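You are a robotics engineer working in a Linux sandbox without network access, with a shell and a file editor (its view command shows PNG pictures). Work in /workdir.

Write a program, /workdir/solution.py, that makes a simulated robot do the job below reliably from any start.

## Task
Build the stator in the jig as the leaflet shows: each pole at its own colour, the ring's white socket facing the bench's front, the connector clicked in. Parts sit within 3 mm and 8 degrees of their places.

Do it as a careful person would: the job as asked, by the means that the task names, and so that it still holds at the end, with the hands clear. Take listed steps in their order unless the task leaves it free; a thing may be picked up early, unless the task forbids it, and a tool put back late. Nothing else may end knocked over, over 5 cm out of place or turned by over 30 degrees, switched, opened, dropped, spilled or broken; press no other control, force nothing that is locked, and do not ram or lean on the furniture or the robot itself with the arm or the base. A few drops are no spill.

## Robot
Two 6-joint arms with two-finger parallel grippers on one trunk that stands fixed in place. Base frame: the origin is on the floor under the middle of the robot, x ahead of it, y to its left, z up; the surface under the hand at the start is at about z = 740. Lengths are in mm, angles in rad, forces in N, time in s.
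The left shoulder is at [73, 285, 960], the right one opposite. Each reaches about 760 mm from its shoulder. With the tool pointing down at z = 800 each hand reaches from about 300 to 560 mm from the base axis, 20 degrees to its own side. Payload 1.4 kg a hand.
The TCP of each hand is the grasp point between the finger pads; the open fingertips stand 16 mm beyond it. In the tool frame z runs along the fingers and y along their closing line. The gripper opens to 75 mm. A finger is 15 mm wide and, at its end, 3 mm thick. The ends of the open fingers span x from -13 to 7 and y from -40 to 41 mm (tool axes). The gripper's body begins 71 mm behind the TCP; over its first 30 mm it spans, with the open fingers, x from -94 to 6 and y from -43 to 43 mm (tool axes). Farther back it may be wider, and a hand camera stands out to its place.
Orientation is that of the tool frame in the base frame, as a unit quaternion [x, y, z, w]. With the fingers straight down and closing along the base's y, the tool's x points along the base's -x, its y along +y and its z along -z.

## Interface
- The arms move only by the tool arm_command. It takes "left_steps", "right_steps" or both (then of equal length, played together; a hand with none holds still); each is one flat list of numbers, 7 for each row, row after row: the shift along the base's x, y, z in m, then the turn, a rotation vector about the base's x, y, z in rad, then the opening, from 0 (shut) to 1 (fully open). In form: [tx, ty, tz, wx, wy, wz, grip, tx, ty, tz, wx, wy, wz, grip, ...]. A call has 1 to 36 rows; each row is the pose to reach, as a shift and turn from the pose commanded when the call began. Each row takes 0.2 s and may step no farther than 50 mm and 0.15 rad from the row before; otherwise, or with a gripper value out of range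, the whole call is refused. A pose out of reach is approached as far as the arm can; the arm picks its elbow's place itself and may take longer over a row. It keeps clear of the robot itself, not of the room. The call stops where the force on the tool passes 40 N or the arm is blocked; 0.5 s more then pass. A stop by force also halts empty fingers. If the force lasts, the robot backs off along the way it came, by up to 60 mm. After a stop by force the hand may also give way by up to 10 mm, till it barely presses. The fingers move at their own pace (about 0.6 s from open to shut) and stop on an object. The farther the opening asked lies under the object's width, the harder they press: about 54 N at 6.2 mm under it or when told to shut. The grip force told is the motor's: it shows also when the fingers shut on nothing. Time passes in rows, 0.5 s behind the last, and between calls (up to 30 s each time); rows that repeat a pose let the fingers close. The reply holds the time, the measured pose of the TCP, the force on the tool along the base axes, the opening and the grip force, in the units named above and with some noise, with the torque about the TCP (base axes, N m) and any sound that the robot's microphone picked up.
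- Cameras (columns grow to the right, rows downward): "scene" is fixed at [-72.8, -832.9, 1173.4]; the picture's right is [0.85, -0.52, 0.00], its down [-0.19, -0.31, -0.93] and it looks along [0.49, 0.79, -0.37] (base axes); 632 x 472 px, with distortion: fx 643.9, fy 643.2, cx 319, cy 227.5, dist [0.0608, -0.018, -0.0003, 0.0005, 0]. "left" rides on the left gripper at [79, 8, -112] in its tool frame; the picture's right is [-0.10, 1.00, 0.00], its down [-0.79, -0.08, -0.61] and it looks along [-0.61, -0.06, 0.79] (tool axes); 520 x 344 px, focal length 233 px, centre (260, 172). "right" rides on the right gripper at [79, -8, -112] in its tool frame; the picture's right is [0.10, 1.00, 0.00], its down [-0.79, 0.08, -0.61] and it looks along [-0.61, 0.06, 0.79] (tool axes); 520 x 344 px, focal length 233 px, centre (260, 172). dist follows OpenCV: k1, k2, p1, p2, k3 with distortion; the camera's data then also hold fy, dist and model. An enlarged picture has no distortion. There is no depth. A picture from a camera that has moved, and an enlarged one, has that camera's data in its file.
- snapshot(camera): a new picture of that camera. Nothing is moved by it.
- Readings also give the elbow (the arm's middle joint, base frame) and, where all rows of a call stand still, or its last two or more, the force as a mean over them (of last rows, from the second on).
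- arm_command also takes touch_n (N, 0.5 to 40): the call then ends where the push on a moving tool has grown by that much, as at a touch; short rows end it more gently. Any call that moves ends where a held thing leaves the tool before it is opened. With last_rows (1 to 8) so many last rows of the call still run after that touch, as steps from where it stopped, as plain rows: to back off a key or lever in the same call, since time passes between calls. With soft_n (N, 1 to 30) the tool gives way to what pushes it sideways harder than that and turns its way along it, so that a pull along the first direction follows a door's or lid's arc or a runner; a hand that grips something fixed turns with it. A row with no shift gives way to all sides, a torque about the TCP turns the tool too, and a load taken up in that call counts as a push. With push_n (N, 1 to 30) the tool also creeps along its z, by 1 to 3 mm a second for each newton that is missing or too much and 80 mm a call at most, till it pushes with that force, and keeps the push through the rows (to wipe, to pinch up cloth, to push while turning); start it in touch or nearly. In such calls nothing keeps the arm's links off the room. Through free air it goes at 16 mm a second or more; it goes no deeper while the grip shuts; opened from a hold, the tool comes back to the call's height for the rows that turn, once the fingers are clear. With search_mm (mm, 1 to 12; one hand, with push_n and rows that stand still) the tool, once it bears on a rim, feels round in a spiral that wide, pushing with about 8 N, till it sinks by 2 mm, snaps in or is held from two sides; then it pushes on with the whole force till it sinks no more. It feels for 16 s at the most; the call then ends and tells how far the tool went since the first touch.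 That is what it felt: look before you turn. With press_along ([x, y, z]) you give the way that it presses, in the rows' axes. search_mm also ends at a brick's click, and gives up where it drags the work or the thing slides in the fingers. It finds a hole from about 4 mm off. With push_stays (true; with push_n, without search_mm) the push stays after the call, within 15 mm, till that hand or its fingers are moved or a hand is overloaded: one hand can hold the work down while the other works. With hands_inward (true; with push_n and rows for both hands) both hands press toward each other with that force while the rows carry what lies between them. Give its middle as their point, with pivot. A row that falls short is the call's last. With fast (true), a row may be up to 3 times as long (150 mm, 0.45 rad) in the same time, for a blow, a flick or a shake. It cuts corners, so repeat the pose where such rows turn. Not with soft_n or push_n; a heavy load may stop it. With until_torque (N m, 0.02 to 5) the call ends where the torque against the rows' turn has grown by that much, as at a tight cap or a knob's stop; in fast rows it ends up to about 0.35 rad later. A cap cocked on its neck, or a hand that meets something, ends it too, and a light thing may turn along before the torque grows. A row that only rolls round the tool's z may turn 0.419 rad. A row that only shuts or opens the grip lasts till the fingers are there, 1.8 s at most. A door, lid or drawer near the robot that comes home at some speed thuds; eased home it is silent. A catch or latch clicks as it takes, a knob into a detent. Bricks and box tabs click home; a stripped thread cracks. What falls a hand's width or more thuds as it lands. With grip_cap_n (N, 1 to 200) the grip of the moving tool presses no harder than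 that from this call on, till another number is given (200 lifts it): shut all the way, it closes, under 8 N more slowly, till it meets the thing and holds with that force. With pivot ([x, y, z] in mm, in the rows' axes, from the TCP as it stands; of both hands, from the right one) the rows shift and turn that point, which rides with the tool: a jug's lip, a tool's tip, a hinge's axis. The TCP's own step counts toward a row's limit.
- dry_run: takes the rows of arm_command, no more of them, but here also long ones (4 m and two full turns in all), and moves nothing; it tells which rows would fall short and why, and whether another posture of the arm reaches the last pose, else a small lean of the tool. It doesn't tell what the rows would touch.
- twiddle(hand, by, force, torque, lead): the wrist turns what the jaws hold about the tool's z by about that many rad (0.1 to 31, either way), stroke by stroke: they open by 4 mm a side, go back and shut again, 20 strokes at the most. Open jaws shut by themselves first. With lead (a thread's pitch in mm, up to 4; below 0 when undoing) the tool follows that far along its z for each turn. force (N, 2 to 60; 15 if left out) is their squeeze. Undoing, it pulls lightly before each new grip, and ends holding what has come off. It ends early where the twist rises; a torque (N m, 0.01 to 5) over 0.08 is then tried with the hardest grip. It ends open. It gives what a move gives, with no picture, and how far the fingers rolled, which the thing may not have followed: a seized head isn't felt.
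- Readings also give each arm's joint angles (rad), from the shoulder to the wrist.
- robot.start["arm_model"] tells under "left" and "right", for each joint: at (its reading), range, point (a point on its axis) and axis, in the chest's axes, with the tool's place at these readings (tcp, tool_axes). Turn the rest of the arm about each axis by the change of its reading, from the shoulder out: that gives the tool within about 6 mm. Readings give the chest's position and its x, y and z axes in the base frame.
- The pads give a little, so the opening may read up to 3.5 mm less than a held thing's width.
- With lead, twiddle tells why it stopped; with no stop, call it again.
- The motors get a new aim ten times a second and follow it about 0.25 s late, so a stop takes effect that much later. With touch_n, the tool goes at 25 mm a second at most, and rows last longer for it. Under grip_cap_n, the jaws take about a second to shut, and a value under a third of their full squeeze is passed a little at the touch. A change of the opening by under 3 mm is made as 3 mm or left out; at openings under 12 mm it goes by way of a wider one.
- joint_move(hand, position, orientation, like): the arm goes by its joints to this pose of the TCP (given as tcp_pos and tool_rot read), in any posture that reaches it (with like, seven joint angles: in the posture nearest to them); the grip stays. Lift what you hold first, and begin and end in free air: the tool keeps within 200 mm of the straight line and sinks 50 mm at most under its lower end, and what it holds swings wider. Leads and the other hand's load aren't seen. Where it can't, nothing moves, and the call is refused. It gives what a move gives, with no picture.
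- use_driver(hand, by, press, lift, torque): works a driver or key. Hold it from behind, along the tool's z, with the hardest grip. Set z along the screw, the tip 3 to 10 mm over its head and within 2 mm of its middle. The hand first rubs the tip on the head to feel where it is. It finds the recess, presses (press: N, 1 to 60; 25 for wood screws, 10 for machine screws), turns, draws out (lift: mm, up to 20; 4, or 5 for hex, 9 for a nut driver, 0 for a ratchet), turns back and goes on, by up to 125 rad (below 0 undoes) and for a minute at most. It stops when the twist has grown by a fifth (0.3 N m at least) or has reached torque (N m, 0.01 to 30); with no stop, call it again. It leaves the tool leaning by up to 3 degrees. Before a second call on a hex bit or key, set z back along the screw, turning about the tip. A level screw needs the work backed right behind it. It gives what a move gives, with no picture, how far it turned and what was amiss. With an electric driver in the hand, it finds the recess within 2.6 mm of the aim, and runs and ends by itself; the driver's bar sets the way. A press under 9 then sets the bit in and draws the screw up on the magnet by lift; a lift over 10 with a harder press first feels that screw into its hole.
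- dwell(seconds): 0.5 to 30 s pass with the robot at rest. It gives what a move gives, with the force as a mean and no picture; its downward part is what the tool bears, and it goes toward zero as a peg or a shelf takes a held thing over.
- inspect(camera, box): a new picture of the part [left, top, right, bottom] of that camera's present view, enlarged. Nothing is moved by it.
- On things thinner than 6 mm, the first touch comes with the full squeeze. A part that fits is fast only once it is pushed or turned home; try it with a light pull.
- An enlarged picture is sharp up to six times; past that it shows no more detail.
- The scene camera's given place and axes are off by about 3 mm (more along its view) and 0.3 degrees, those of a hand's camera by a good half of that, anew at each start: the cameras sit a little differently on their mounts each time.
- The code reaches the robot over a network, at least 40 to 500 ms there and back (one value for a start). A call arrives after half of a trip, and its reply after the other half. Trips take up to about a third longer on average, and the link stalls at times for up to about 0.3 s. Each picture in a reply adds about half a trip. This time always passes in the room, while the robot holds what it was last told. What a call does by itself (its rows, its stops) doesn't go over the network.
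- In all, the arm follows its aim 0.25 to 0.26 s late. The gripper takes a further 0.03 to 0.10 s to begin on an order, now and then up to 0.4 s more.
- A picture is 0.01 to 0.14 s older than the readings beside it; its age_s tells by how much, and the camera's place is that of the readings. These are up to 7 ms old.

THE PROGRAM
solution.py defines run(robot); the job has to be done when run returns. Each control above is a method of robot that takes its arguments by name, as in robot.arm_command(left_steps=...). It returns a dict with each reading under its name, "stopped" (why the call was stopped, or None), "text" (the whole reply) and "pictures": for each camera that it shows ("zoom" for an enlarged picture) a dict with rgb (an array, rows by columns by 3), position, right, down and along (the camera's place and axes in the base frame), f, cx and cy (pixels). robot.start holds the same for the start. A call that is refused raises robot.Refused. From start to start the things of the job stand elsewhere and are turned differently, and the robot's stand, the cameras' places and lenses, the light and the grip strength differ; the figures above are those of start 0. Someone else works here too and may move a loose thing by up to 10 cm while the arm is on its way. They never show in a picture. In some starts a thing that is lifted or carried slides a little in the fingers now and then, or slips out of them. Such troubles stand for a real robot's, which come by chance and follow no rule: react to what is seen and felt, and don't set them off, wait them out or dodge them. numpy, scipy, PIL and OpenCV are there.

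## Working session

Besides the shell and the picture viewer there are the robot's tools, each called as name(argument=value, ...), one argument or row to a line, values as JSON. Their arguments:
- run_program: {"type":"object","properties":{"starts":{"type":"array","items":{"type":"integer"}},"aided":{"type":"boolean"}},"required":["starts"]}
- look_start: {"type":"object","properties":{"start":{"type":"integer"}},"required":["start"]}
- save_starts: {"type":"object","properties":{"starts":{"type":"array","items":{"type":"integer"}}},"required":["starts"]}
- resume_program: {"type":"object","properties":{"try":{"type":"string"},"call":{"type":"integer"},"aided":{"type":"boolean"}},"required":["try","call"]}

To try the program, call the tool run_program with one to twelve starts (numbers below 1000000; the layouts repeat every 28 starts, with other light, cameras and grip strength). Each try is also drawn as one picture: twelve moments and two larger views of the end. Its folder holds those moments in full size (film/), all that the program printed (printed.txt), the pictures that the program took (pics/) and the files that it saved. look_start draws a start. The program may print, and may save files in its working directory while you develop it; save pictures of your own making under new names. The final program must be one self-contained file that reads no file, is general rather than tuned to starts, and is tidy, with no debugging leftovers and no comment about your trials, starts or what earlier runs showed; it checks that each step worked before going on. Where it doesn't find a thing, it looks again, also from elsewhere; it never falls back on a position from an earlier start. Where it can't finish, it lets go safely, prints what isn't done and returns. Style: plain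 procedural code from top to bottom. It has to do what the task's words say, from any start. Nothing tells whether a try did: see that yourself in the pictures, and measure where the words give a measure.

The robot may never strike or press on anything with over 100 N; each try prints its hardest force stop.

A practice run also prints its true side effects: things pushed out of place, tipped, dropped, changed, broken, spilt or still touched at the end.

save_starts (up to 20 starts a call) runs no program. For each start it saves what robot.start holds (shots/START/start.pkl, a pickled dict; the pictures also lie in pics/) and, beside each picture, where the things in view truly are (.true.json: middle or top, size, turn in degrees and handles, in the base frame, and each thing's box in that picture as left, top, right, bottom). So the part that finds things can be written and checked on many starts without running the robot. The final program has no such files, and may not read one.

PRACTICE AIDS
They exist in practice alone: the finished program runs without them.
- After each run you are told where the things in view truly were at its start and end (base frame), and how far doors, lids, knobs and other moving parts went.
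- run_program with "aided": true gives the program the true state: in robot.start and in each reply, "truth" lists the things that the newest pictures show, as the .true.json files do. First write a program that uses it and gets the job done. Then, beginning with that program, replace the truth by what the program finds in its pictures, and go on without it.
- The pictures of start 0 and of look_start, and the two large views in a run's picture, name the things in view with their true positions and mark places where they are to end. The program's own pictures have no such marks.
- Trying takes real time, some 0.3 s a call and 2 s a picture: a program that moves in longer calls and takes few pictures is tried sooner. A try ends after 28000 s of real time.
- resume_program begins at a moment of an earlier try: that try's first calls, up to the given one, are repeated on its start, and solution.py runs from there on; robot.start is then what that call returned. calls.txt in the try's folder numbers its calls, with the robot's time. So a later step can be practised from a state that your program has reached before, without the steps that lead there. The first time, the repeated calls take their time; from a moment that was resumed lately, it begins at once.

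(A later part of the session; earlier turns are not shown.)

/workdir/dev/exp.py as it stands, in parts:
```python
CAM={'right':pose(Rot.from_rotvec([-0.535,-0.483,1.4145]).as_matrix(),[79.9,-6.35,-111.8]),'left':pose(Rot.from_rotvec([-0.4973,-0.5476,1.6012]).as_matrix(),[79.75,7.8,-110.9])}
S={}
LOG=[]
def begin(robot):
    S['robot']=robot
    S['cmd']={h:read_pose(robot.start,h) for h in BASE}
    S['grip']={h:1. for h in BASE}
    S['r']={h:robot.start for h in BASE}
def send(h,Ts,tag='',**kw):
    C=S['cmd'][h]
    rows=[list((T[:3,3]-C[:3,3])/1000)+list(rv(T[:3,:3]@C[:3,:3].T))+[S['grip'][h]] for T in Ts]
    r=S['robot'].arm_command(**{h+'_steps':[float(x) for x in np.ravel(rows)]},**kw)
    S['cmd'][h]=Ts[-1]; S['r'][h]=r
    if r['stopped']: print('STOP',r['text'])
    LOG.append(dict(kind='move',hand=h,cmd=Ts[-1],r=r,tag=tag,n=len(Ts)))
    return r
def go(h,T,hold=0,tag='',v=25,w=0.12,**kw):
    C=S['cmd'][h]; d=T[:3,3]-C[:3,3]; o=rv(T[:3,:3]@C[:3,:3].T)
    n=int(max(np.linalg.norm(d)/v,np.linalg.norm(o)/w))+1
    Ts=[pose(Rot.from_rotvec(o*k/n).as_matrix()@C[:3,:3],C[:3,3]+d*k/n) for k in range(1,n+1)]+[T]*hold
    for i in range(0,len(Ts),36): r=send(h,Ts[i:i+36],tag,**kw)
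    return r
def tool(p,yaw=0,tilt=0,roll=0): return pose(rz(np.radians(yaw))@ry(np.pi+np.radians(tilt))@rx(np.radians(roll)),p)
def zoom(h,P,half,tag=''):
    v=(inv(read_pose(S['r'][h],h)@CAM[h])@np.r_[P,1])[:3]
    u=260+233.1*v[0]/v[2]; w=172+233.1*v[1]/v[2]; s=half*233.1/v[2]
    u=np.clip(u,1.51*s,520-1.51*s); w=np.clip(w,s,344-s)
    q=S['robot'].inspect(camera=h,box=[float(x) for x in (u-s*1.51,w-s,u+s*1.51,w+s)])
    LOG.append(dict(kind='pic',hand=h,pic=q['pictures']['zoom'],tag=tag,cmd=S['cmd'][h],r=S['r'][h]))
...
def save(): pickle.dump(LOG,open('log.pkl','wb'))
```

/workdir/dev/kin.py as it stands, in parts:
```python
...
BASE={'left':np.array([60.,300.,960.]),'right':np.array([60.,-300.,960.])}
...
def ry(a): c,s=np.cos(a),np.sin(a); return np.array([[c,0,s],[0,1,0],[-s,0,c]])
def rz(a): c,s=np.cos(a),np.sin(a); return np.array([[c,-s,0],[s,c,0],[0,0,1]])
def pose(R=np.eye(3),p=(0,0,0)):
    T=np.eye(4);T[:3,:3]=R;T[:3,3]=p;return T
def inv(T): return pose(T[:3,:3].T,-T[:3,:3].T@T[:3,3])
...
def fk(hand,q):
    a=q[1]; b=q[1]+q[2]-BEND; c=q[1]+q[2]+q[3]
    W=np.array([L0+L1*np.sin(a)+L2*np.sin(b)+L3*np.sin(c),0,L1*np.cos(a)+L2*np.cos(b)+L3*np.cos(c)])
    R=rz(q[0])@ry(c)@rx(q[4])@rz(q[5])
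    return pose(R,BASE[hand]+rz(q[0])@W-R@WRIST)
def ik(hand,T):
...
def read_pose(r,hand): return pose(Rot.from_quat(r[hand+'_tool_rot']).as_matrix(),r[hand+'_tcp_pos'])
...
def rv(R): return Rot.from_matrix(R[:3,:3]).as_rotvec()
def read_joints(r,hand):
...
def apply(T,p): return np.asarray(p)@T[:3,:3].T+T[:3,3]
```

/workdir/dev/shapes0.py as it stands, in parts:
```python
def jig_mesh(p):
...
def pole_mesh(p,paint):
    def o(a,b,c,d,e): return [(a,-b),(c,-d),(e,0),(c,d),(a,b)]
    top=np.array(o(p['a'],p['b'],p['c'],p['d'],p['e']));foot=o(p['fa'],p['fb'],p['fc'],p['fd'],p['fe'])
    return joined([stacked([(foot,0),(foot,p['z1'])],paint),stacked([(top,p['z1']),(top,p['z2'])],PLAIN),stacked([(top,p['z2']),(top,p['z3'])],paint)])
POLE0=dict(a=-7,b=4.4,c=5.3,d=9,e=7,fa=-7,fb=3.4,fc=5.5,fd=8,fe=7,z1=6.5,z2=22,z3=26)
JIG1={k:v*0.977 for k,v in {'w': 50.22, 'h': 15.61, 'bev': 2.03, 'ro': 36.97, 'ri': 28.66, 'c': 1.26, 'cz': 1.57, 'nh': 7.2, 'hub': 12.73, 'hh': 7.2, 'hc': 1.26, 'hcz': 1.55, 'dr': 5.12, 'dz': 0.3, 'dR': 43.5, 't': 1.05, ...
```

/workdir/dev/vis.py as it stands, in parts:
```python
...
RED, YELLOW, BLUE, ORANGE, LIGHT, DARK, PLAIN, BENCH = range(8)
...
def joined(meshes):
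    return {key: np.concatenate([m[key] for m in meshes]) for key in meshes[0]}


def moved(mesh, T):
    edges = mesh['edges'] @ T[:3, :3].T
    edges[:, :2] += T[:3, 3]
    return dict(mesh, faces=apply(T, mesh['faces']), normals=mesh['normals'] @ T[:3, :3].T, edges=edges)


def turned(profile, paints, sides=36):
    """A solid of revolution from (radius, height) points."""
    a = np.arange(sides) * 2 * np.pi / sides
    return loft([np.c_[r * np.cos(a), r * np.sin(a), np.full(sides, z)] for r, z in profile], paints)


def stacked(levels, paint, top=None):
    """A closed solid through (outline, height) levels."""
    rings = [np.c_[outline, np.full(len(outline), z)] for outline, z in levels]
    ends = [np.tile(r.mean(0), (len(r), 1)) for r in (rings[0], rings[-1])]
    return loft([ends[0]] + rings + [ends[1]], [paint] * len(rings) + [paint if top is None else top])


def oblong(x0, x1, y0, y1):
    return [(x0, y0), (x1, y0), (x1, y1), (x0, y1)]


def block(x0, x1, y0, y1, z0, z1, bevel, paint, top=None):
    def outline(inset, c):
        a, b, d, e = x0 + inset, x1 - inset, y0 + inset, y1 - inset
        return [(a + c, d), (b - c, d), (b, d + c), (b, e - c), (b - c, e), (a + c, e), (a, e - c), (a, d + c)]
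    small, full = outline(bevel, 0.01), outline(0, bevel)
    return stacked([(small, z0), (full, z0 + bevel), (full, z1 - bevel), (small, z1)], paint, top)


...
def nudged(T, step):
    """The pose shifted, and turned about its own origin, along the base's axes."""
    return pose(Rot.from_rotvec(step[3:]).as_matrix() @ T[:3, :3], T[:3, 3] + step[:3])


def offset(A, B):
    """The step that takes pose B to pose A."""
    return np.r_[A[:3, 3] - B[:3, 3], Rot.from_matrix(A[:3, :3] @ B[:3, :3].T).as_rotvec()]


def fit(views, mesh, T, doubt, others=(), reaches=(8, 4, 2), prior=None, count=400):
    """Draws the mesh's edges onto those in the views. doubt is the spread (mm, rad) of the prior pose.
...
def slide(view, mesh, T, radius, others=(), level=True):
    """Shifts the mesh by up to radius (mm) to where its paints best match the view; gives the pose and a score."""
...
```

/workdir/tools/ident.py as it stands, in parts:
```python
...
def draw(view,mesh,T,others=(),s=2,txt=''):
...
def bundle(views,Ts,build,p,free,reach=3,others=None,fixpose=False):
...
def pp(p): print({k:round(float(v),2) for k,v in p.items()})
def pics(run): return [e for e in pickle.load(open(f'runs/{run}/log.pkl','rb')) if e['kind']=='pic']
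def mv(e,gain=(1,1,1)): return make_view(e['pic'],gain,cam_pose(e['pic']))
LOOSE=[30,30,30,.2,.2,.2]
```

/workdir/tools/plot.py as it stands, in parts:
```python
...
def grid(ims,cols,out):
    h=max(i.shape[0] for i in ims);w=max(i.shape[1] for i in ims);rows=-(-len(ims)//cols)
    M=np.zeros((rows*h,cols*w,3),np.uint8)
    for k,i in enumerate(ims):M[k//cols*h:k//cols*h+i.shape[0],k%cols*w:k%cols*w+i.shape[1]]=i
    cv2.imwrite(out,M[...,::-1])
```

View /workdir/tmp/a.png

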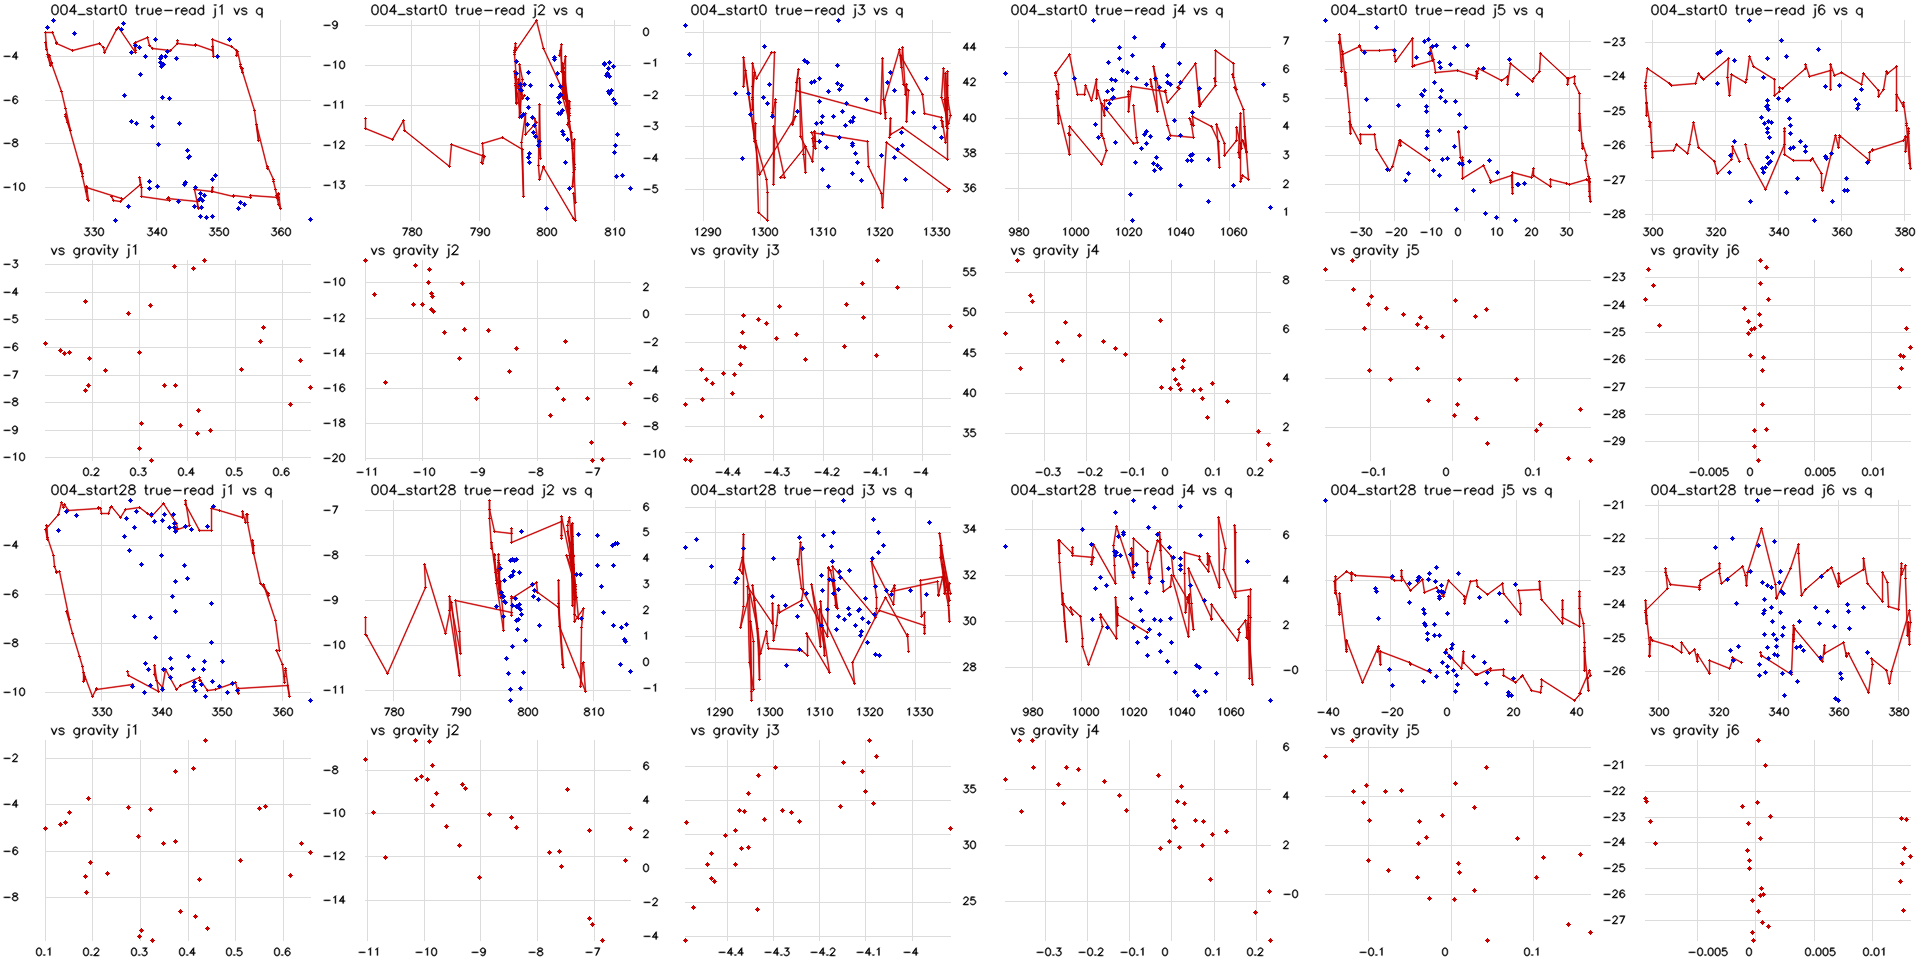

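```bash
cd /workdir; cat > tmp/t.py <<'E'
exec(open('tools/ident.py').read())
L=pics('005_start0')
E=[e for e in L if e['tag'] in('pole','pole2')]; V=[mv(e) for e in E]
col=[RED if e['tag']=='pole' else BLUE for e in E]
p=dict(POLE0); Ts=[]
for v,c in zip(V,col):
    M=pole_mesh(p,c); T=pose(rz(np.radians(-153)),[336,-44,740]) if c==RED else pose(rz(np.radians(45)),[392,-54,740])
    T,s=slide(v,M,T,15)
    T,q=fit([v],M,T,[30,30,3,.03,.03,.3],reaches=(12,8,4,2)); print(s,q,T[:3,3],np.degrees(rv(T))); Ts+=[T]
for reach in (6,4,3,2,2):
    p,Ts,r=bundle(V,Ts,lambda q,i:pole_mesh(q,col[i]),p,[k for k in p if k not in('z3','e')],reach); pp(p); print(r)
for T in Ts: print(T[:3,3],Rot.from_matrix(T[:3,:3]).as_euler('zyx',degrees=True))
grid([draw(V[i],pole_mesh(p,col[i]),Ts[i],s=1.5)[:,200:650] for i in (3,7,8,9)],4,'tmp/a.png')
E
time python3 tmp/t.py
```

```text
0.9784874320030212 0.8275 [333.53 -47.62 739.23] [   0.45    0.93 -153.83]
0.9328900575637817 0.8050314465408805 [390.52 -56.66 738.48] [ 0.59 -1.03 44.81]
0.944807231426239 0.88 [330.8  -34.69 744.41] [   2.97    1.17 -154.26]
0.9004030227661133 0.8625 [328.51 -37.68 744.44] [   1.96    2.66 -154.46]
0.8441987633705139 0.72 [329.88 -39.37 745.55] [   1.61    3.12 -154.69]
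0.749305248260498 0.7975 [336.34 -35.64 744.9 ] [   2.67    0.54 -154.08]
0.9293307662010193 0.805 [387.76 -47.53 747.28] [ 0.71 -2.71 43.73]
0.9454630613327026 0.835 [388.43 -44.15 746.07] [ 1.52 -3.61 44.8 ]
0.9359106421470642 0.81 [386.17 -51.05 746.78] [ 1.86 -2.2  44.38]
0.9809703230857849 0.8175 [387.47 -51.55 748.62] [ 2.3  -1.68 45.12]
1.0394209623336792 0.7725 [393.56 -46.2  745.61] [ 0.12 -2.48 43.67]
{'a': -7.43, 'b': 4.4, 'c': 5.45, 'd': 9.08, 'e': 7.0, 'fa': -7.19, 'fb': 3.33, 'fc': 5.66, 'fd': 8.01, 'fe': 6.96, 'z1': 6.97, 'z2': 21.92, 'z3': 26.0}
0.09309463427871914
{'a': -7.42, 'b': 4.4, 'c': 5.45, 'd': 9.07, 'e': 7.0, 'fa': -7.11, 'fb': 3.32, 'fc': 5.68, 'fd': 7.97, 'fe': 6.95, 'z1': 7.01, 'z2': 21.93, 'z3': 26.0}
0.07175344323551593
{'a': -7.42, 'b': 4.4, 'c': 5.45, 'd': 9.08, 'e': 7.0, 'fa': -7.11, 'fb': 3.31, 'fc': 5.69, 'fd': 7.96, 'fe': 6.95, 'z1': 7.0, 'z2': 21.93, 'z3': 26.0}
0.0687186494076861
{'a': -7.42, 'b': 4.4, 'c': 5.45, 'd': 9.08, 'e': 7.0, 'fa': -7.11, 'fb': 3.31, 'fc': 5.7, 'fd': 7.96, 'fe': 6.95, 'z1': 6.99, 'z2': 21.94, 'z3': 26.0}
0.06236962921507416
{'a': -7.42, 'b': 4.4, 'c': 5.45, 'd': 9.07, 'e': 7.0, 'fa': -7.11, 'fb': 3.31, 'fc': 5.7, 'fd': 7.96, 'fe': 6.95, 'z1': 6.98, 'z2': 21.94, 'z3': 26.0}
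0.06233805799038379
[335.79 -43.29 736.78] [-153.15   -0.01   -0.07]
[391.43 -55.   737.47] [45.21  0.04  0.  ]
[331.17 -34.49 742.71] [-154.27   -1.06    1.38]
[328.67 -37.14 742.75] [-154.21   -0.82    1.56]
[329.76 -38.97 744.37] [-154.28   -0.89    1.86]
[336.53 -35.81 743.83] [-154.73   -1.32    1.28]
[389.49 -47.06 742.55] [44.03 -1.14  1.3 ]
[389.12 -44.11 745.21] [44.25 -1.44  2.  ]
[386.95 -49.54 742.52] [44.09 -0.87  1.48]
[387.05 -49.63 744.11] [44.4  -0.93  1.63]
[393.92 -46.59 744.06] [43.88 -1.57  1.18]
real	0m4.783s
user	0m4.617s
sys	0m0.168s
```

View /workdir/tmp/a.png

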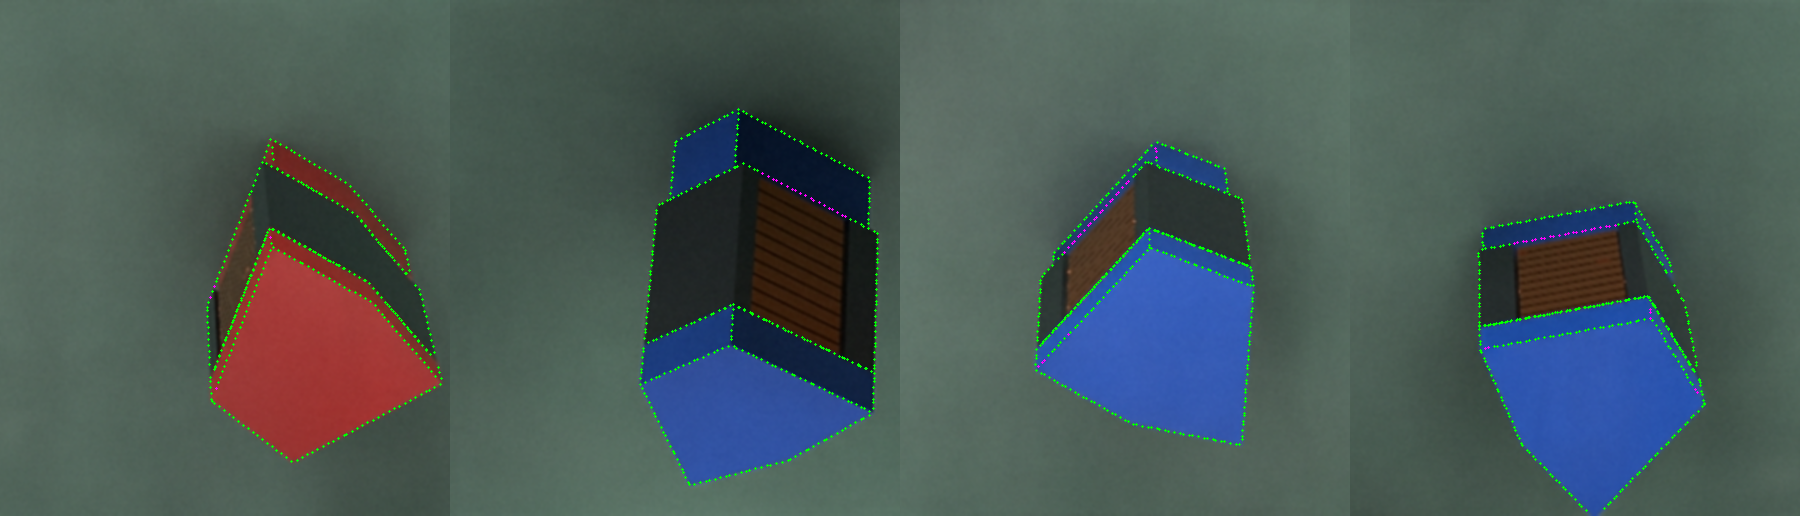

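```bash
cd /workdir; cat >> dev/kin.py <<'E'
def jac(hand,q):
    T=fk(hand,q)
    return np.array([np.r_[(fk(hand,q+d)-T)[:3,3],rv(fk(hand,q+d)[:3,:3]@T[:3,:3].T)]/1e-6 for d in np.eye(6)*1e-6]).T
E
cat > tmp/t.py <<'E'
exec(open('tools/ident.py').read())
for run in ('004_start0','004_start28'):
    L=pickle.load(open(f'runs/{run}/log.pkl','rb'))
    M=[e for e in L if e['kind']=='move' and e['tag'] in('ramp','rand')]
    X=[];Y=[]
    for e in M:
        q=read_joints(e['r'],'right'); X.append(ik('right',e['cmd'])-q); Y.append(jac('right',q).T@np.r_[np.array(e['r']['right_ft_force'])/1000,e['r']['right_moment']])
    X=np.array(X);Y=np.array(Y)
    K=np.linalg.lstsq(np.c_[X,np.ones(len(X))],-Y,rcond=None)[0]; print(K.T,(np.c_[X,np.ones(len(X))]@K+Y).std(0))
    W=[e for e in L if e['kind']=='move' and e['tag'] in('wait','rand')][:8]
    for e in W: print(e['tag'],(ik('right',e['cmd'])-read_joints(e['r'],'right'))*1e3)
E
python3 tmp/t.py; cat dev/kin.py dev/exp.py - > solution.py <<'E'
def run(robot):
    begin(robot); h='right'; J=[447,-136,755]
    go('left',tool([300,300,950]))
    T0=tool([440,-140,810]); go(h,T0,3); q0=ik(h,T0)
    band=np.array([9,28,16,15,12,11])*0.001
    rng=np.random.default_rng(0)
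    for name,per,a,b,n in (('A',1,3,1,12),('B',1,2,0.8,12),('C',2,1.6,0.6,16),('D',1,3,0.8,28),('E',1,2,1.2,28)):
        for i in range(14):
            q=q0+rng.normal(size=6)*0.006
            sg=np.array([1,1,-1,1,1,1])
            send(h,[fk(h,q+band*sg*m*(-1)**(k//per)) for k,m in enumerate(np.linspace(a,b,n))]+[fk(h,q)],name); zoom(h,J,62,name)
    for i in range(12):
        go(h,tool([440,-140,840]),0,'up',v=10); go(h,T0,3,'V',v=3); zoom(h,J,62,'V')
    save()
E
```

```text
[[ 15.78  -0.08   1.27   0.77   0.34  -4.47   0.01]
 [ -2.91   0.68  22.83   4.3   -3.99   1.54  -0.08]
 [ -4.97 -22.46  35.01  11.96  -6.72   1.47  -0.13]
 [ -3.22 -23.3   21.61  10.66  -4.05   0.51  -0.09]
 [ -6.78   0.12   0.44  -0.29   1.97   0.59  -0.  ]
 [  1.78   1.5   -1.83  -0.52   0.98   1.94   0.01]] [0.19 0.28 0.43 0.3  0.08 0.03]
rand [ 5.43 -1.02 -2.01  5.94 -1.07 12.23]
wait [ 5.3  -1.15 -1.41  4.6  -0.74 10.11]
rand [  2.79  10.84 -13.52 -13.47  -2.4    2.27]
wait [  2.85  11.99 -14.51 -10.9   -2.     3.55]
rand [ -8.61  -2.96 -17.37  -0.71  -0.81  -2.65]
wait [ -5.81  -2.27 -17.75  -0.87   0.39  -2.69]
rand [11.42 12.84 -3.41 21.28 -2.47  9.41]
wait [ 9.4  12.37 -3.29 20.26 -2.53  9.64]
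[[ 20.49  -0.55  -0.7    1.05   0.66  -6.14  -0.  ]
 [ -6.03   4.25  33.66   4.02   2.85  -3.77  -0.01]
 [ -2.7  -16.5   51.69   8.4    2.52  -6.82  -0.03]
 [  1.05 -19.45  31.85   7.17   1.11  -4.56  -0.03]
 [-10.     0.39   1.41  -0.33   2.92   0.99   0.  ]
 [  2.41   1.3   -2.36   0.03  -0.17   2.58   0.  ]] [0.21 0.25 0.35 0.24 0.09 0.04]
rand [ 5.8  -0.8  -2.08  5.52 -0.52 14.25]
wait [ 5.75 -0.99 -1.15  2.96 -0.27  8.25]
rand [  7.36  13.21 -16.54 -11.97  -2.51   1.91]
wait [  7.05  13.25  -9.84 -12.25  -1.82   2.45]
rand [-9.23 -0.96 -6.58 -3.22 -0.59 -3.55]
wait [-6.18 -1.47 -5.79 -3.66  0.19 -3.54]
rand [ 7.96 14.33  7.47 11.8  -3.31  7.85]
wait [ 6.65 14.35  7.99  7.93 -3.07  7.28]
```

run_program(
  starts=[56],
)

```text
start 56: the program crashed; ended at 6 s after 3 calls; force stops 0; side effects: none; picture: runs/006_start56/film.png
truly, at the start (base frame, mm): red wound pole middle [336.0, -44.0, 753.0], turned -153.0 degrees; yellow wound pole middle [537.0, -32.0, 753.0], turned -158.0 degrees; blue wound pole middle [392.0, -54.0, 753.0], turned 45.0 degrees; red wound pole middle [424.0, -6.0, 753.0], turned -121.0 degrees; yellow wound pole middle [495.0, -33.0, 753.0], turned -24.0 degrees; blue wound pole middle [267.0, -2.0, 753.0], turned -157.0 degrees; red wound pole middle [511.0, 107.0, 753.0], turned 165.0 degrees; yellow wound pole middle [307.0, 7.0, 753.0], turned 156.0 degrees; blue wound pole middle [355.0, 59.0, 753.0], turned -150.0 degrees; stator shell middle [268.0, -348.0, 751.0], turned 92.0 degrees; bus ring middle [422.0, -430.0, 749.0], turned -69.0 degrees; rotor can middle [525.0, -169.0, 759.0], turned 154.0 degrees; phase connector middle [439.0, -352.0, 744.0], turned -173.0 degrees; nine-pole stator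 leaflet middle [726.0, -166.0, 873.0], turned -100.0 degrees
truly, at the end (base frame, mm): red wound pole middle [336.0, -44.0, 753.0], turned -153.0 degrees; yellow wound pole middle [537.0, -32.0, 753.0], turned -158.0 degrees; blue wound pole middle [392.0, -54.0, 753.0], turned 45.0 degrees; red wound pole middle [424.0, -6.0, 753.0], turned -121.0 degrees; yellow wound pole middle [495.0, -33.0, 753.0], turned -24.0 degrees; blue wound pole middle [267.0, -2.0, 753.0], turned -157.0 degrees; red wound pole middle [511.0, 107.0, 753.0], turned 165.0 degrees; yellow wound pole middle [307.0, 7.0, 753.0], turned 156.0 degrees; blue wound pole middle [355.0, 59.0, 753.0], turned -150.0 degrees; stator shell middle [268.0, -348.0, 751.0], turned 92.0 degrees; bus ring middle [422.0, -430.0, 749.0], turned -69.0 degrees; rotor can middle [525.0, -169.0, 759.0], turned 154.0 degrees; phase connector middle [439.0, -352.0, 744.0], turned -173.0 degrees; nine-pole stator leaflet middle [726.0, -166.0, 873.0], turned -100.0 degrees
Traceback (most recent call last):
  File "solution.py", line 93, in run
    send(h,[fk(h,q+band*sg*m*(-1)**(k//per)) for k,m in enumerate(np.linspace(a,b,n))]+[fk(h,q)],name); zoom(h,J,62,name)
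    ~~~~^^^^^^^^^^^^^^^^^^^^^^^^^^^^^^^^^^^^^^^^^^^^^^^^^^^^^^^^^^^^^^^^^^^^^^^^^^^^^^^^^^^^^^^^^^^^^^
  File "solution.py", line 58, in send
    r=S['robot'].arm_command(**{h+'_steps':[float(x) for x in np.ravel(rows)]},**kw)
Refused: row 2 steps farther than a row can; nothing moved
```

```bash
cd /workdir; cat > tools/trackjig.py <<'E'
exec(open('tools/ident.py').read()); exec(open('dev/exp.py').read())
run=sys.argv[1]
M=jig_mesh(JIG1); out=[]
for e in pics(run):
    v=mv(e)
    T,s=slide(v,M,pose(np.eye(3),[447,-136,754]),30)
    T,q=fit([v],M,T,LOOSE,reaches=(12,6,3,2))
    if q<0.6: print('bad',e['tag'],s,q); continue
    out.append((e['tag'],ik('right',e['cmd']),read_joints(e['r'],'right'),v['T'],inv(T)@v['T']))
pickle.dump(out,open(f'tmp/{run}.pkl','wb'))
for tag in dict.fromkeys(d[0] for d in out):
    D=[d for d in out if d[0]==tag][1:]
    tr=[pose(np.eye(3),[440,-142,755])@d[4]@inv(CAM['right']) for d in D]
    er=np.array([ik('right',d[3]@inv(CAM['right']))-d[1] for d in D])*1e3
    et=np.array([ik('right',t)-d[1] for d,t in zip(D,tr)])*1e3
    ep=np.array([(t-fk('right',d[1]))[:3,3] for d,t in zip(D,tr)])
    print(tag,'read mean',er.mean(0),'sd',er.std(0),'true sd',et.std(0),'tcp',ep.mean(0),ep.std(0))
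E
python3 tools/trackjig.py 006_start56
```

```text
Traceback (most recent call last):
  File "/workdir/tools/trackjig.py", line 4, in <module>
    for e in pics(run):
             ~~~~^^^^^
  File "<string>", line 32, in pics
FileNotFoundError: [Errno 2] No such file or directory: 'runs/006_start56/log.pkl'
```

```bash
cd /workdir; cat dev/kin.py dev/exp.py - > solution.py <<'E'
def run(robot):
    begin(robot); h='right'; J=[447,-136,755]
    go('left',tool([300,300,950]))
    T0=tool([440,-140,815]); go(h,T0,3); q0=ik(h,T0)
    band=np.array([9,28,16,15,12,11])*0.001
    rng=np.random.default_rng(0)
    for name,per,a,b,n in (('A',1,1.8,0.8,12),('B',1,1.4,0.6,12),('C',2,1.5,0.6,16),('D',1,1.8,0.7,28),('E',1,1.8,1.2,16)):
        for i in range(14):
            q=q0+rng.normal(size=6)*0.006
            sg=np.array([1,1,-1,-1,1,1])
            send(h,[fk(h,q+band*sg*m*(-1)**(k//per)) for k,m in enumerate(np.linspace(a,b,n))]+[fk(h,q)],name); zoom(h,J,62,name)
    for i in range(12):
        go(h,tool([440,-140,845]),0,'up',v=10); go(h,T0,3,'V',v=3); zoom(h,J,62,'V')
    save()
E
```

```text
(no output)
```

run_program(
  starts=[56],
)

```text
start 56: the program ran to its end; ended at 373 s after 178 calls; force stops 0; side effects: none; picture: runs/007_start56/film.png
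truly, at the start (base frame, mm): red wound pole middle [336.0, -44.0, 753.0], turned -153.0 degrees; yellow wound pole middle [537.0, -32.0, 753.0], turned -158.0 degrees; blue wound pole middle [392.0, -54.0, 753.0], turned 45.0 degrees; red wound pole middle [424.0, -6.0, 753.0], turned -121.0 degrees; yellow wound pole middle [495.0, -33.0, 753.0], turned -24.0 degrees; blue wound pole middle [267.0, -2.0, 753.0], turned -157.0 degrees; red wound pole middle [511.0, 107.0, 753.0], turned 165.0 degrees; yellow wound pole middle [307.0, 7.0, 753.0], turned 156.0 degrees; blue wound pole middle [355.0, 59.0, 753.0], turned -150.0 degrees; stator shell middle [268.0, -348.0, 751.0], turned 92.0 degrees; bus ring middle [422.0, -430.0, 749.0], turned -69.0 degrees; rotor can middle [525.0, -169.0, 759.0], turned 154.0 degrees; phase connector middle [439.0, -352.0, 744.0], turned -173.0 degrees; nine-pole stator leaflet middle [726.0, -166.0, 873.0], turned -100.0 degrees
truly, at the end (base frame, mm): red wound pole middle [336.0, -44.0, 753.0], turned -153.0 degrees; yellow wound pole middle [537.0, -32.0, 753.0], turned -158.0 degrees; blue wound pole middle [392.0, -54.0, 753.0], turned 45.0 degrees; red wound pole middle [424.0, -6.0, 753.0], turned -121.0 degrees; yellow wound pole middle [495.0, -33.0, 753.0], turned -24.0 degrees; blue wound pole middle [267.0, -2.0, 753.0], turned -157.0 degrees; red wound pole middle [511.0, 107.0, 753.0], turned 165.0 degrees; yellow wound pole middle [307.0, 7.0, 753.0], turned 156.0 degrees; blue wound pole middle [355.0, 59.0, 753.0], turned -150.0 degrees; stator shell middle [268.0, -348.0, 751.0], turned 92.0 degrees; bus ring middle [422.0, -430.0, 749.0], turned -69.0 degrees; rotor can middle [525.0, -169.0, 759.0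], turned 154.0 degrees; phase connector middle [439.0, -352.0, 744.0], turned -173.0 degrees; nine-pole stator leaflet middle [726.0, -166.0, 873.0], turned -100.0 degrees
```

```bash
cd /workdir; python3 tools/trackjig.py 007_start56; awk 'NR%28==5||NR%28==4' runs/007_start56/calls.txt
```

```text
A read mean [-1.69  7.93  3.59  0.71  1.16  2.47] sd [2.49 4.41 4.63 2.58 1.71 2.69] true sd [4.17 4.67 4.69 2.8  2.14 2.86] tcp [-6.71 -7.93 -2.82] [1.53 1.47 1.64]
B read mean [-1.29  5.12  5.07 -1.71  1.12  1.97] sd [3.3  4.4  3.42 2.8  3.09 3.17] true sd [5.13 4.51 3.52 3.55 3.7  3.51] tcp [-6.31 -7.74 -2.05] [1.44 2.1  2.14]
C read mean [-0.97  4.26  2.32  0.34 -0.06  2.74] sd [1.04 1.91 5.76 2.29 0.76 1.46] true sd [1.12 1.85 6.01 3.02 0.87 1.33] tcp [-6.01 -7.15 -1.07] [1.32 0.74 1.29]
D read mean [-0.14  7.88  2.75 -1.05  0.38  3.51] sd [2.05 3.16 3.94 2.27 2.23 1.17] true sd [3.79 3.27 4.51 2.38 2.85 1.31] tcp [-6.49 -6.86 -2.72] [1.29 1.57 1.78]
E read mean [-0.35  6.01  6.49 -2.82  0.77  2.63] sd [1.9  3.8  4.67 2.62 1.44 2.12] true sd [3.03 4.12 4.73 3.05 1.95 2.43] tcp [-6.78 -7.45 -2.79] [1.29 1.12 1.82]
V read mean [ -3.3   -4.54 -15.87  15.54   3.56   0.11] sd [0.39 0.43 3.25 1.84 0.15 0.24] true sd [0.27 0.33 2.95 2.09 0.49 0.36] tcp [-2.01 -8.55  6.93] [0.52 0.16 0.62]
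4 9.5 s inspect
5 12.8 s arm_command
32 57.0 s inspect
33 60.3 s arm_command
60 105.8 s inspect
61 109.8 s arm_command
88 166.9 s inspect
89 173.4 s arm_command
116 257.5 s inspect
117 261.6 s arm_command
144 317.1 s arm_command
145 317.2 s inspect
172 362.9 s inspect
173 364.4 s arm_command
```

```bash
cd /workdir; cat >> dev/shapes0.py <<'E'
def shell_mesh(p):
    return turned([(p['ri']+p['c'],0),(p['ro'],0),(p['ro'],p['h']),(p['ri']+p['c'],p['h']),(p['ri'],p['h']-p['cz']),(p['ri'],p['bz']),(p['ri']+p['c'],0)],[PLAIN,PLAIN,LIGHT,PLAIN,PLAIN,PLAIN],48)
SHELL0=dict(ri=28,ro=30.5,h=23,c=0.8,cz=1,bz=1.5)
def slot(p,z0,z1,paint):
    a,b,c,d,e=p['sa'],p['sb'],p['sc'],p['sd'],p['se']
    return [block(a,c,-b-e,b+e,z0-1,z1,e,paint),block(-c,-a,-b-e,b+e,z0-1,z1,e,paint),block(-c,c,b,d,z0-1,z1,e,paint),block(-c,c,-d,-b,z0-1,z1,e,paint)]
def ring_mesh(p):
    h=p['h']; w=p['w']
    pr=[(p['ri'],0),(p['ro'],0),(p['ro'],h)]
    for k in ('t3','t2','t1'): pr+=[(p[k]+w,h+p['tz']),(p[k]-w,h+p['tz'])]
    pr+=[(p['ri']+p['c'],h),(p['ri'],h-p['cz']),(p['ri'],0),(p['ri']+.1,0)]
    return joined([turned(pr,[DARK,DARK]+[DARK,ORANGE]*3+[DARK]*4,40)]+[moved(m,pose(np.eye(3),[-p['sx'],0,0])) for m in slot(p,h,p['sh'],LIGHT)])
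RING0=dict(ri=13.4,ro=27.5,h=12,w=.9,t1=18.5,t2=21.8,t3=25.1,tz=.1,c=1,cz=1,sx=21.5,sh=18,sa=2.5,sb=6.5,sc=4.7,sd=8.7,se=.4)
def can_mesh(p):
    return turned([(0,0),(p['r']-p['c'],0),(p['r'],p['c']),(p['r'],p['f0']),(p['fr'],p['f0']),(p['fr'],p['f1']),(p['r'],p['f1']),(p['r'],p['h']),(p['ri'],p['h']),(p['ri'],3),(0,3)],[PLAIN]*5+[LIGHT,PLAIN,LIGHT,PLAIN,PLAIN],36)
CAN0=dict(r=12.5,c=1,f0=25,f1=27.5,fr=15.5,h=38,ri=10.5)
def conn_mesh(p):
    return joined([block(-p['a'],p['a'],-p['b'],p['b'],p['z0'],p['z1']+1,p['e'],YELLOW),block(-p['c'],p['c'],-p['d'],p['d'],p['z1'],20,p['f'],ORANGE)])
CONN0=dict(a=2,b=6,z0=0,z1=5,e=.4,c=4.5,d=8.5,f=1)
def holder_mesh(p):
    return joined([block(-p['a'],p['a'],-p['b'],p['b'],0,p['h'],.4,LIGHT)]+slot(p,p['h'],p['sh'],LIGHT))
HOLD0=dict(a=11,b=24,h=3,sh=9,sa=2.6,sb=6.6,sc=6.6,sd=10.6,se=.6)
def finger_mesh(p,gap):
    lv=[(oblong(p['x'+k+'0'],p['x'+k+'1'],gap/2+p['g'+k],gap/2+p['t'+k]),p['z'+k]) for k in 'edcba']
    m=stacked(lv,DARK)
    m2=stacked([([(x,-y) for x,y in o][::-1],z) for o,z in lv],DARK)
    return joined([m,m2])
FING0=dict(xa0=-5,xa1=5,ga=0,ta=2.2,za=16, xb0=-7,xb1=6.2,gb=0,tb=3,zb=15, xc0=-22,xc1=6.2,gc=0,tc=5.5,zc=0,xd0=-36,xd1=6.2,gd=0,td=8,zd=-14,xe0=-65,xe1=6.2,ge=1,te=19,ze=-38)
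E
cat > tmp/t.py <<'E'
exec(open('tools/ident.py').read()); exec(open('dev/exp.py').read())
L=pics('005_start0'); ims=[]
def do(tag,build,p,T0,fixed,show,V=None,fp=False):
    V=V or [mv(e) for e in L if e['tag']==tag]; Ts=[]
    for v in V:
        M=build(p); T,s=slide(v,M,T0 if v['f']>2000 else nudged(T0,[0,0,2,0.015,-0.02,-0.015]),22)
        T,q=fit([v],M,T,[30,30,2 if v['f']<2000 else .01,.02,.02,.3],reaches=(12,8,4,2)); Ts+=[T]
    for reach in (6,4,3,2,2):
        p,Ts,r=bundle(V,Ts,lambda q,i:build(q),p,[k for k in p if k not in fixed],reach,fixpose=fp)
    print(tag,r); pp(p)
    for T in Ts: print('  ',T[:3,3],np.degrees(offset(T,T0)[3:]))
    for i in show: ims.append(draw(V[i],build(p),Ts[i],s=1.3)[:450,100:600] if V[i]['f']<2000 else draw(V[i],build(p),Ts[i],s=1.8)[200:650,320:820])
do('shell',shell_mesh,SHELL0,pose(np.eye(3),[268,-348,740]),['ro'],[0,2])
do('ring',ring_mesh,RING0,pose(rz(np.radians(21)),[422,-430,740]),['ro','se','tz'],[0,4])
do('can',can_mesh,CAN0,pose(np.eye(3),[525,-169,740]),[],[0],[mv(L[5])],True)
do('conn',conn_mesh,CONN0,pose(rz(np.radians(-173-90))@ry(np.pi/2),[439,-352,744.5])@pose(np.eye(3),[0,0,-10]),['d'],[2,4])
do('holder',holder_mesh,HOLD0,pose(np.eye(3),[495,-365,740]),['b','se'],[2])
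grid(ims,4,'tmp/a.png')
E
time python3 tmp/t.py
```

```text
shell 0.0819975325940948
{'ri': 28.01, 'ro': 30.5, 'h': 22.92, 'c': 0.89, 'cz': 0.96, 'bz': 0.87}
   [ 268.51 -348.31  738.01] [-0.24  0.03  0.01]
   [ 263.93 -348.55  739.53] [-0.73 -0.7  -0.54]
   [ 264.83 -349.27  741.33] [ 0.09 -1.12 -0.64]
   [ 265.69 -351.53  741.98] [ 0.01 -1.09 -0.28]
   [ 268.92 -349.4   740.71] [-0.29 -1.11 -1.65]
   [ 271.19 -352.13  740.88] [-0.55 -1.18 -0.96]
ring 0.10094714681675576
{'ri': 12.86, 'ro': 27.5, 'h': 11.22, 'w': 0.67, 't1': 19.13, 't2': 22.13, 't3': 25.14, 'tz': 0.1, 'c': 1.46, 'cz': 2.11, 'sx': 21.85, 'sh': 17.12, 'sa': 2.36, 'sb': 6.36, 'sc': 4.63, 'sd': 8.65, 'se': 0.4}
   [ 424.79 -428.44  737.94] [-0.2   0.09  0.23]
   [ 422.37 -428.92  740.74] [-0.32 -1.15 -0.62]
   [ 422.39 -432.32  743.9 ] [-0.04 -1.37 -0.92]
   [ 420.08 -432.64  741.47] [-0.5  -1.07 -0.62]
   [ 422.93 -434.77  738.84] [-1.81 -7.16  2.21]
   [ 424.58 -432.74  740.55] [-0.69 -1.15 -1.19]
   [ 426.45 -434.94  741.89] [-0.9  -1.3  -1.23]
can 0.18248520514217761
{'r': 12.54, 'c': 0.9, 'f0': 26.48, 'f1': 28.31, 'fr': 15.58, 'h': 37.78, 'ri': 10.29}
   [ 520.18 -174.44  740.  ] [-0.79  0.62  1.46]
conn 0.07560024483348816
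{'a': 1.67, 'b': 5.98, 'z0': 0.43, 'z1': 5.0, 'e': 0.0, 'c': 4.51, 'd': 8.5, 'f': 1.02}
   [ 441.68 -361.15  741.93] [ 0.08 -0.25 -0.2 ]
   [ 439.63 -362.03  746.43] [-0.1  -1.51 -1.48]
   [ 439.82 -362.12  748.58] [ 0.5  -1.59 -1.29]
   [ 437.53 -362.89  745.94] [-0.03 -1.19 -1.13]
   [ 439.17 -365.56  747.52] [-0.18 -1.37 -1.06]
   [ 442.76 -362.78  745.74] [-0.15 -1.55 -1.61]
   [ 444.77 -364.65  746.93] [-0.56 -1.43 -1.58]
holder 0.1348163583964076
{'a': 11.78, 'b': 24.0, 'h': 1.19, 'sh': 7.23, 'sa': 2.72, 'sb': 6.73, 'sc': 6.9, 'sd': 10.94, 'se': 0.6}
   [ 498.49 -372.9   737.81] [ 1.47 -0.37  2.31]
   [ 494.89 -372.95  742.5 ] [-0.46 -1.98 -0.89]
   [ 495.83 -375.32  745.88] [ 0.3  -2.   -1.05]
   [ 492.39 -377.45  746.57] [-2.   -1.11 -1.03]
   [ 494.9  -379.85  748.42] [-1.87 -1.64 -0.61]
   [ 497.4  -374.97  745.63] [ 0.57 -1.6  -0.95]
   [ 499.49 -376.02  747.22] [ 0.79 -1.5  -1.13]
real	0m21.861s
user	0m21.543s
sys	0m0.220s
```

View /workdir/tmp/a.png

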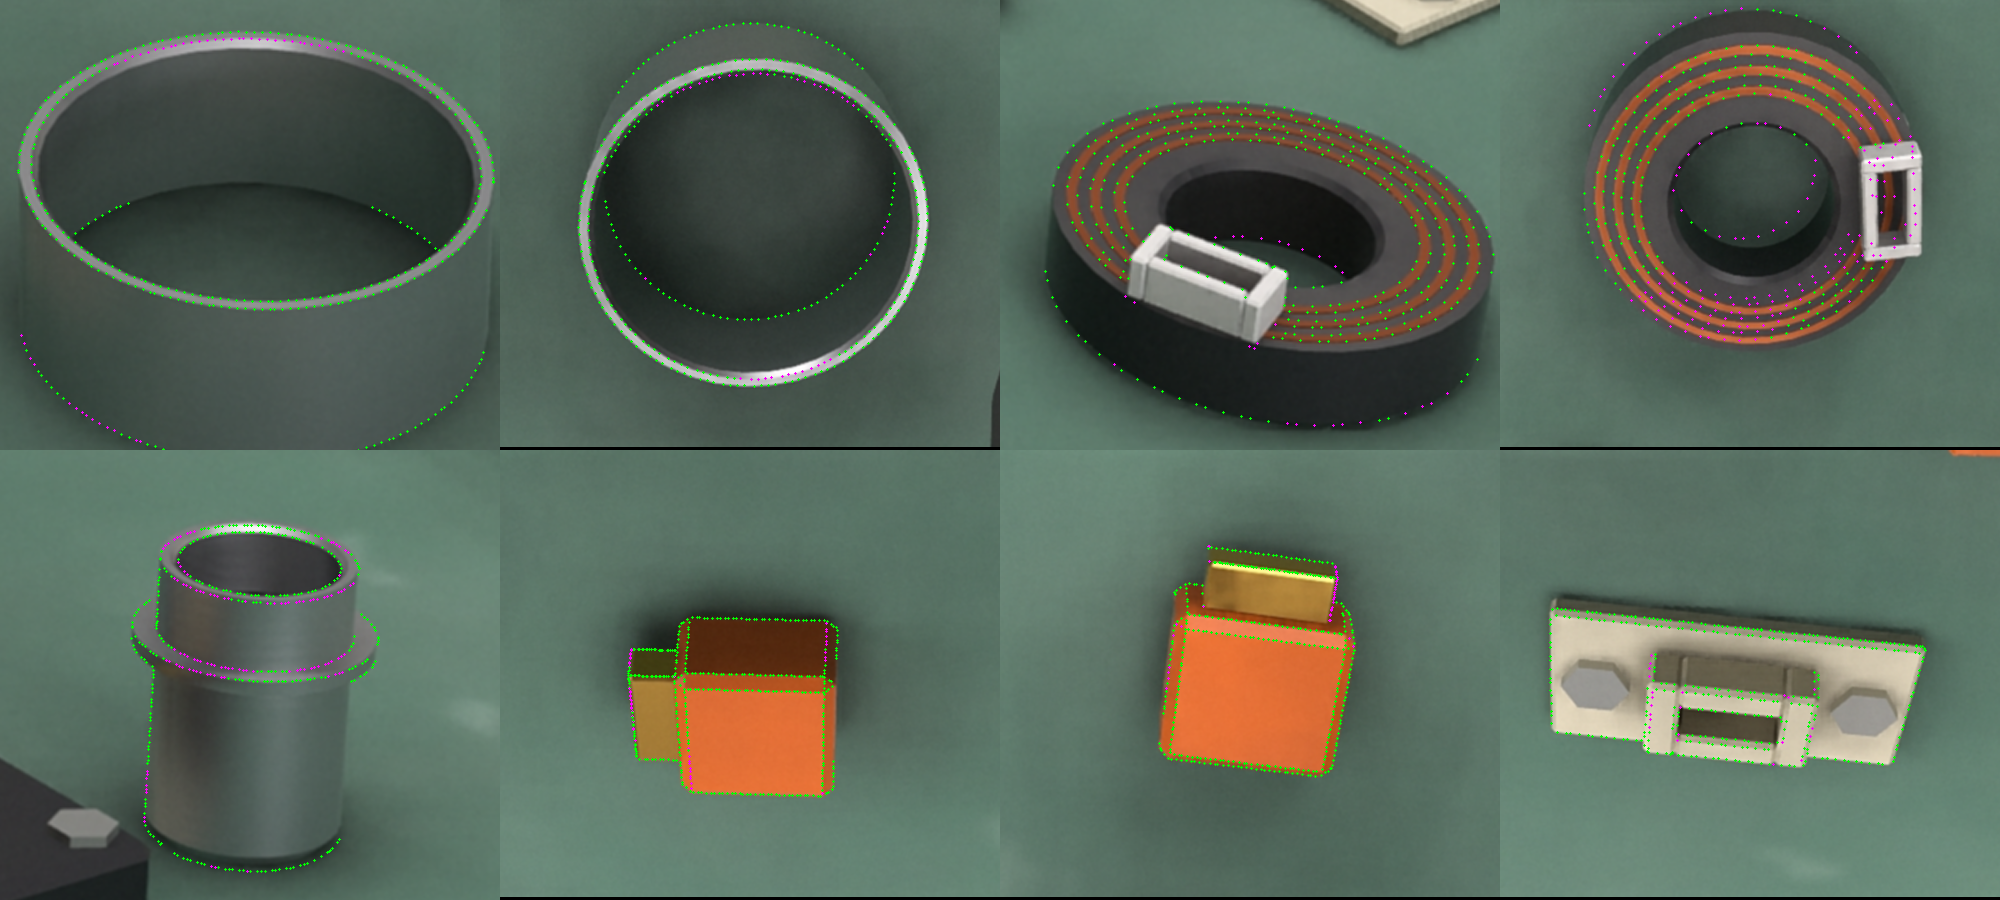

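```bash
cd /workdir; cat dev/kin.py dev/exp.py - > solution.py <<'E'
def run(robot):
    begin(robot); h='right'; J=[447,-136,755]
    go('left',tool([300,300,950]))
    for g in (1,0.3):
        S['grip']={'left':g,'right':g}
        for a in BASE:
            go(a,S['cmd'][a],4)
            for sg in ((1,-1) if g==1 else (0,)): zoom(a,apply(read_pose(S['r'][a],a),[0,sg*40,4]),18,'finger')
    P=[525,-169,759]; S['grip'][h]=1
    T0=tool([440,-140,815]); go(h,T0,3); q0=ik(h,T0)
    band=np.array([9,28,16,15,12,11])*0.001
    rng=np.random.default_rng(0)
    zoom(h,J,62,'first')
    for name,mask,n,lo,hi in (('w1',[0,0,0,1,1,1],1,0,40),('w2',[0,0,0,1,1,1],2,-2,25),('w5',[0,0,0,1,1,1],5,-4,20),('b1',[1,1,0,0,0,0],1,0,30),('b2',[1,1,0,0,0,0],2,-2,20),('b5',[1,1,0,0,0,0],5,-4,16),('e1',[0,0,1,0,0,0],1,0,30),('e2',[0,0,1,0,0,0],2,-2,20)):
        for i in range(24):
            q=read_joints(S['r'][h],h)
            sg=np.sign(q0-q+rng.normal(size=6)*0.008)*mask
            s=sg*(band+rng.uniform(lo,hi,6)*0.001)
            send(h,[fk(h,q)]*2+[fk(h,q+s)]*n+[fk(h,q+(s-sg*band)*0.6)]*2,name); zoom(h,J,62,name); LOG[-1]['s']=s
    for yaw,tilt in ((0,-25),(60,0),(100,0),(-50,0),(-90,0),(-90,25)):
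        T=tool(P,yaw,tilt); ray=(T@CAM[h])[:3,:3]@[0,-0.25,1]; c=(T@CAM[h])[:3,3]
        T[:3,3]+=np.array(P)-(c+ray*(P[2]-c[2]-(820-P[2]))/ray[2])
        if ik(h,T) is not None: go(h,T,2,'can'); zoom(h,P,28,'can')
    save()
E
```

```text
(no output)
```

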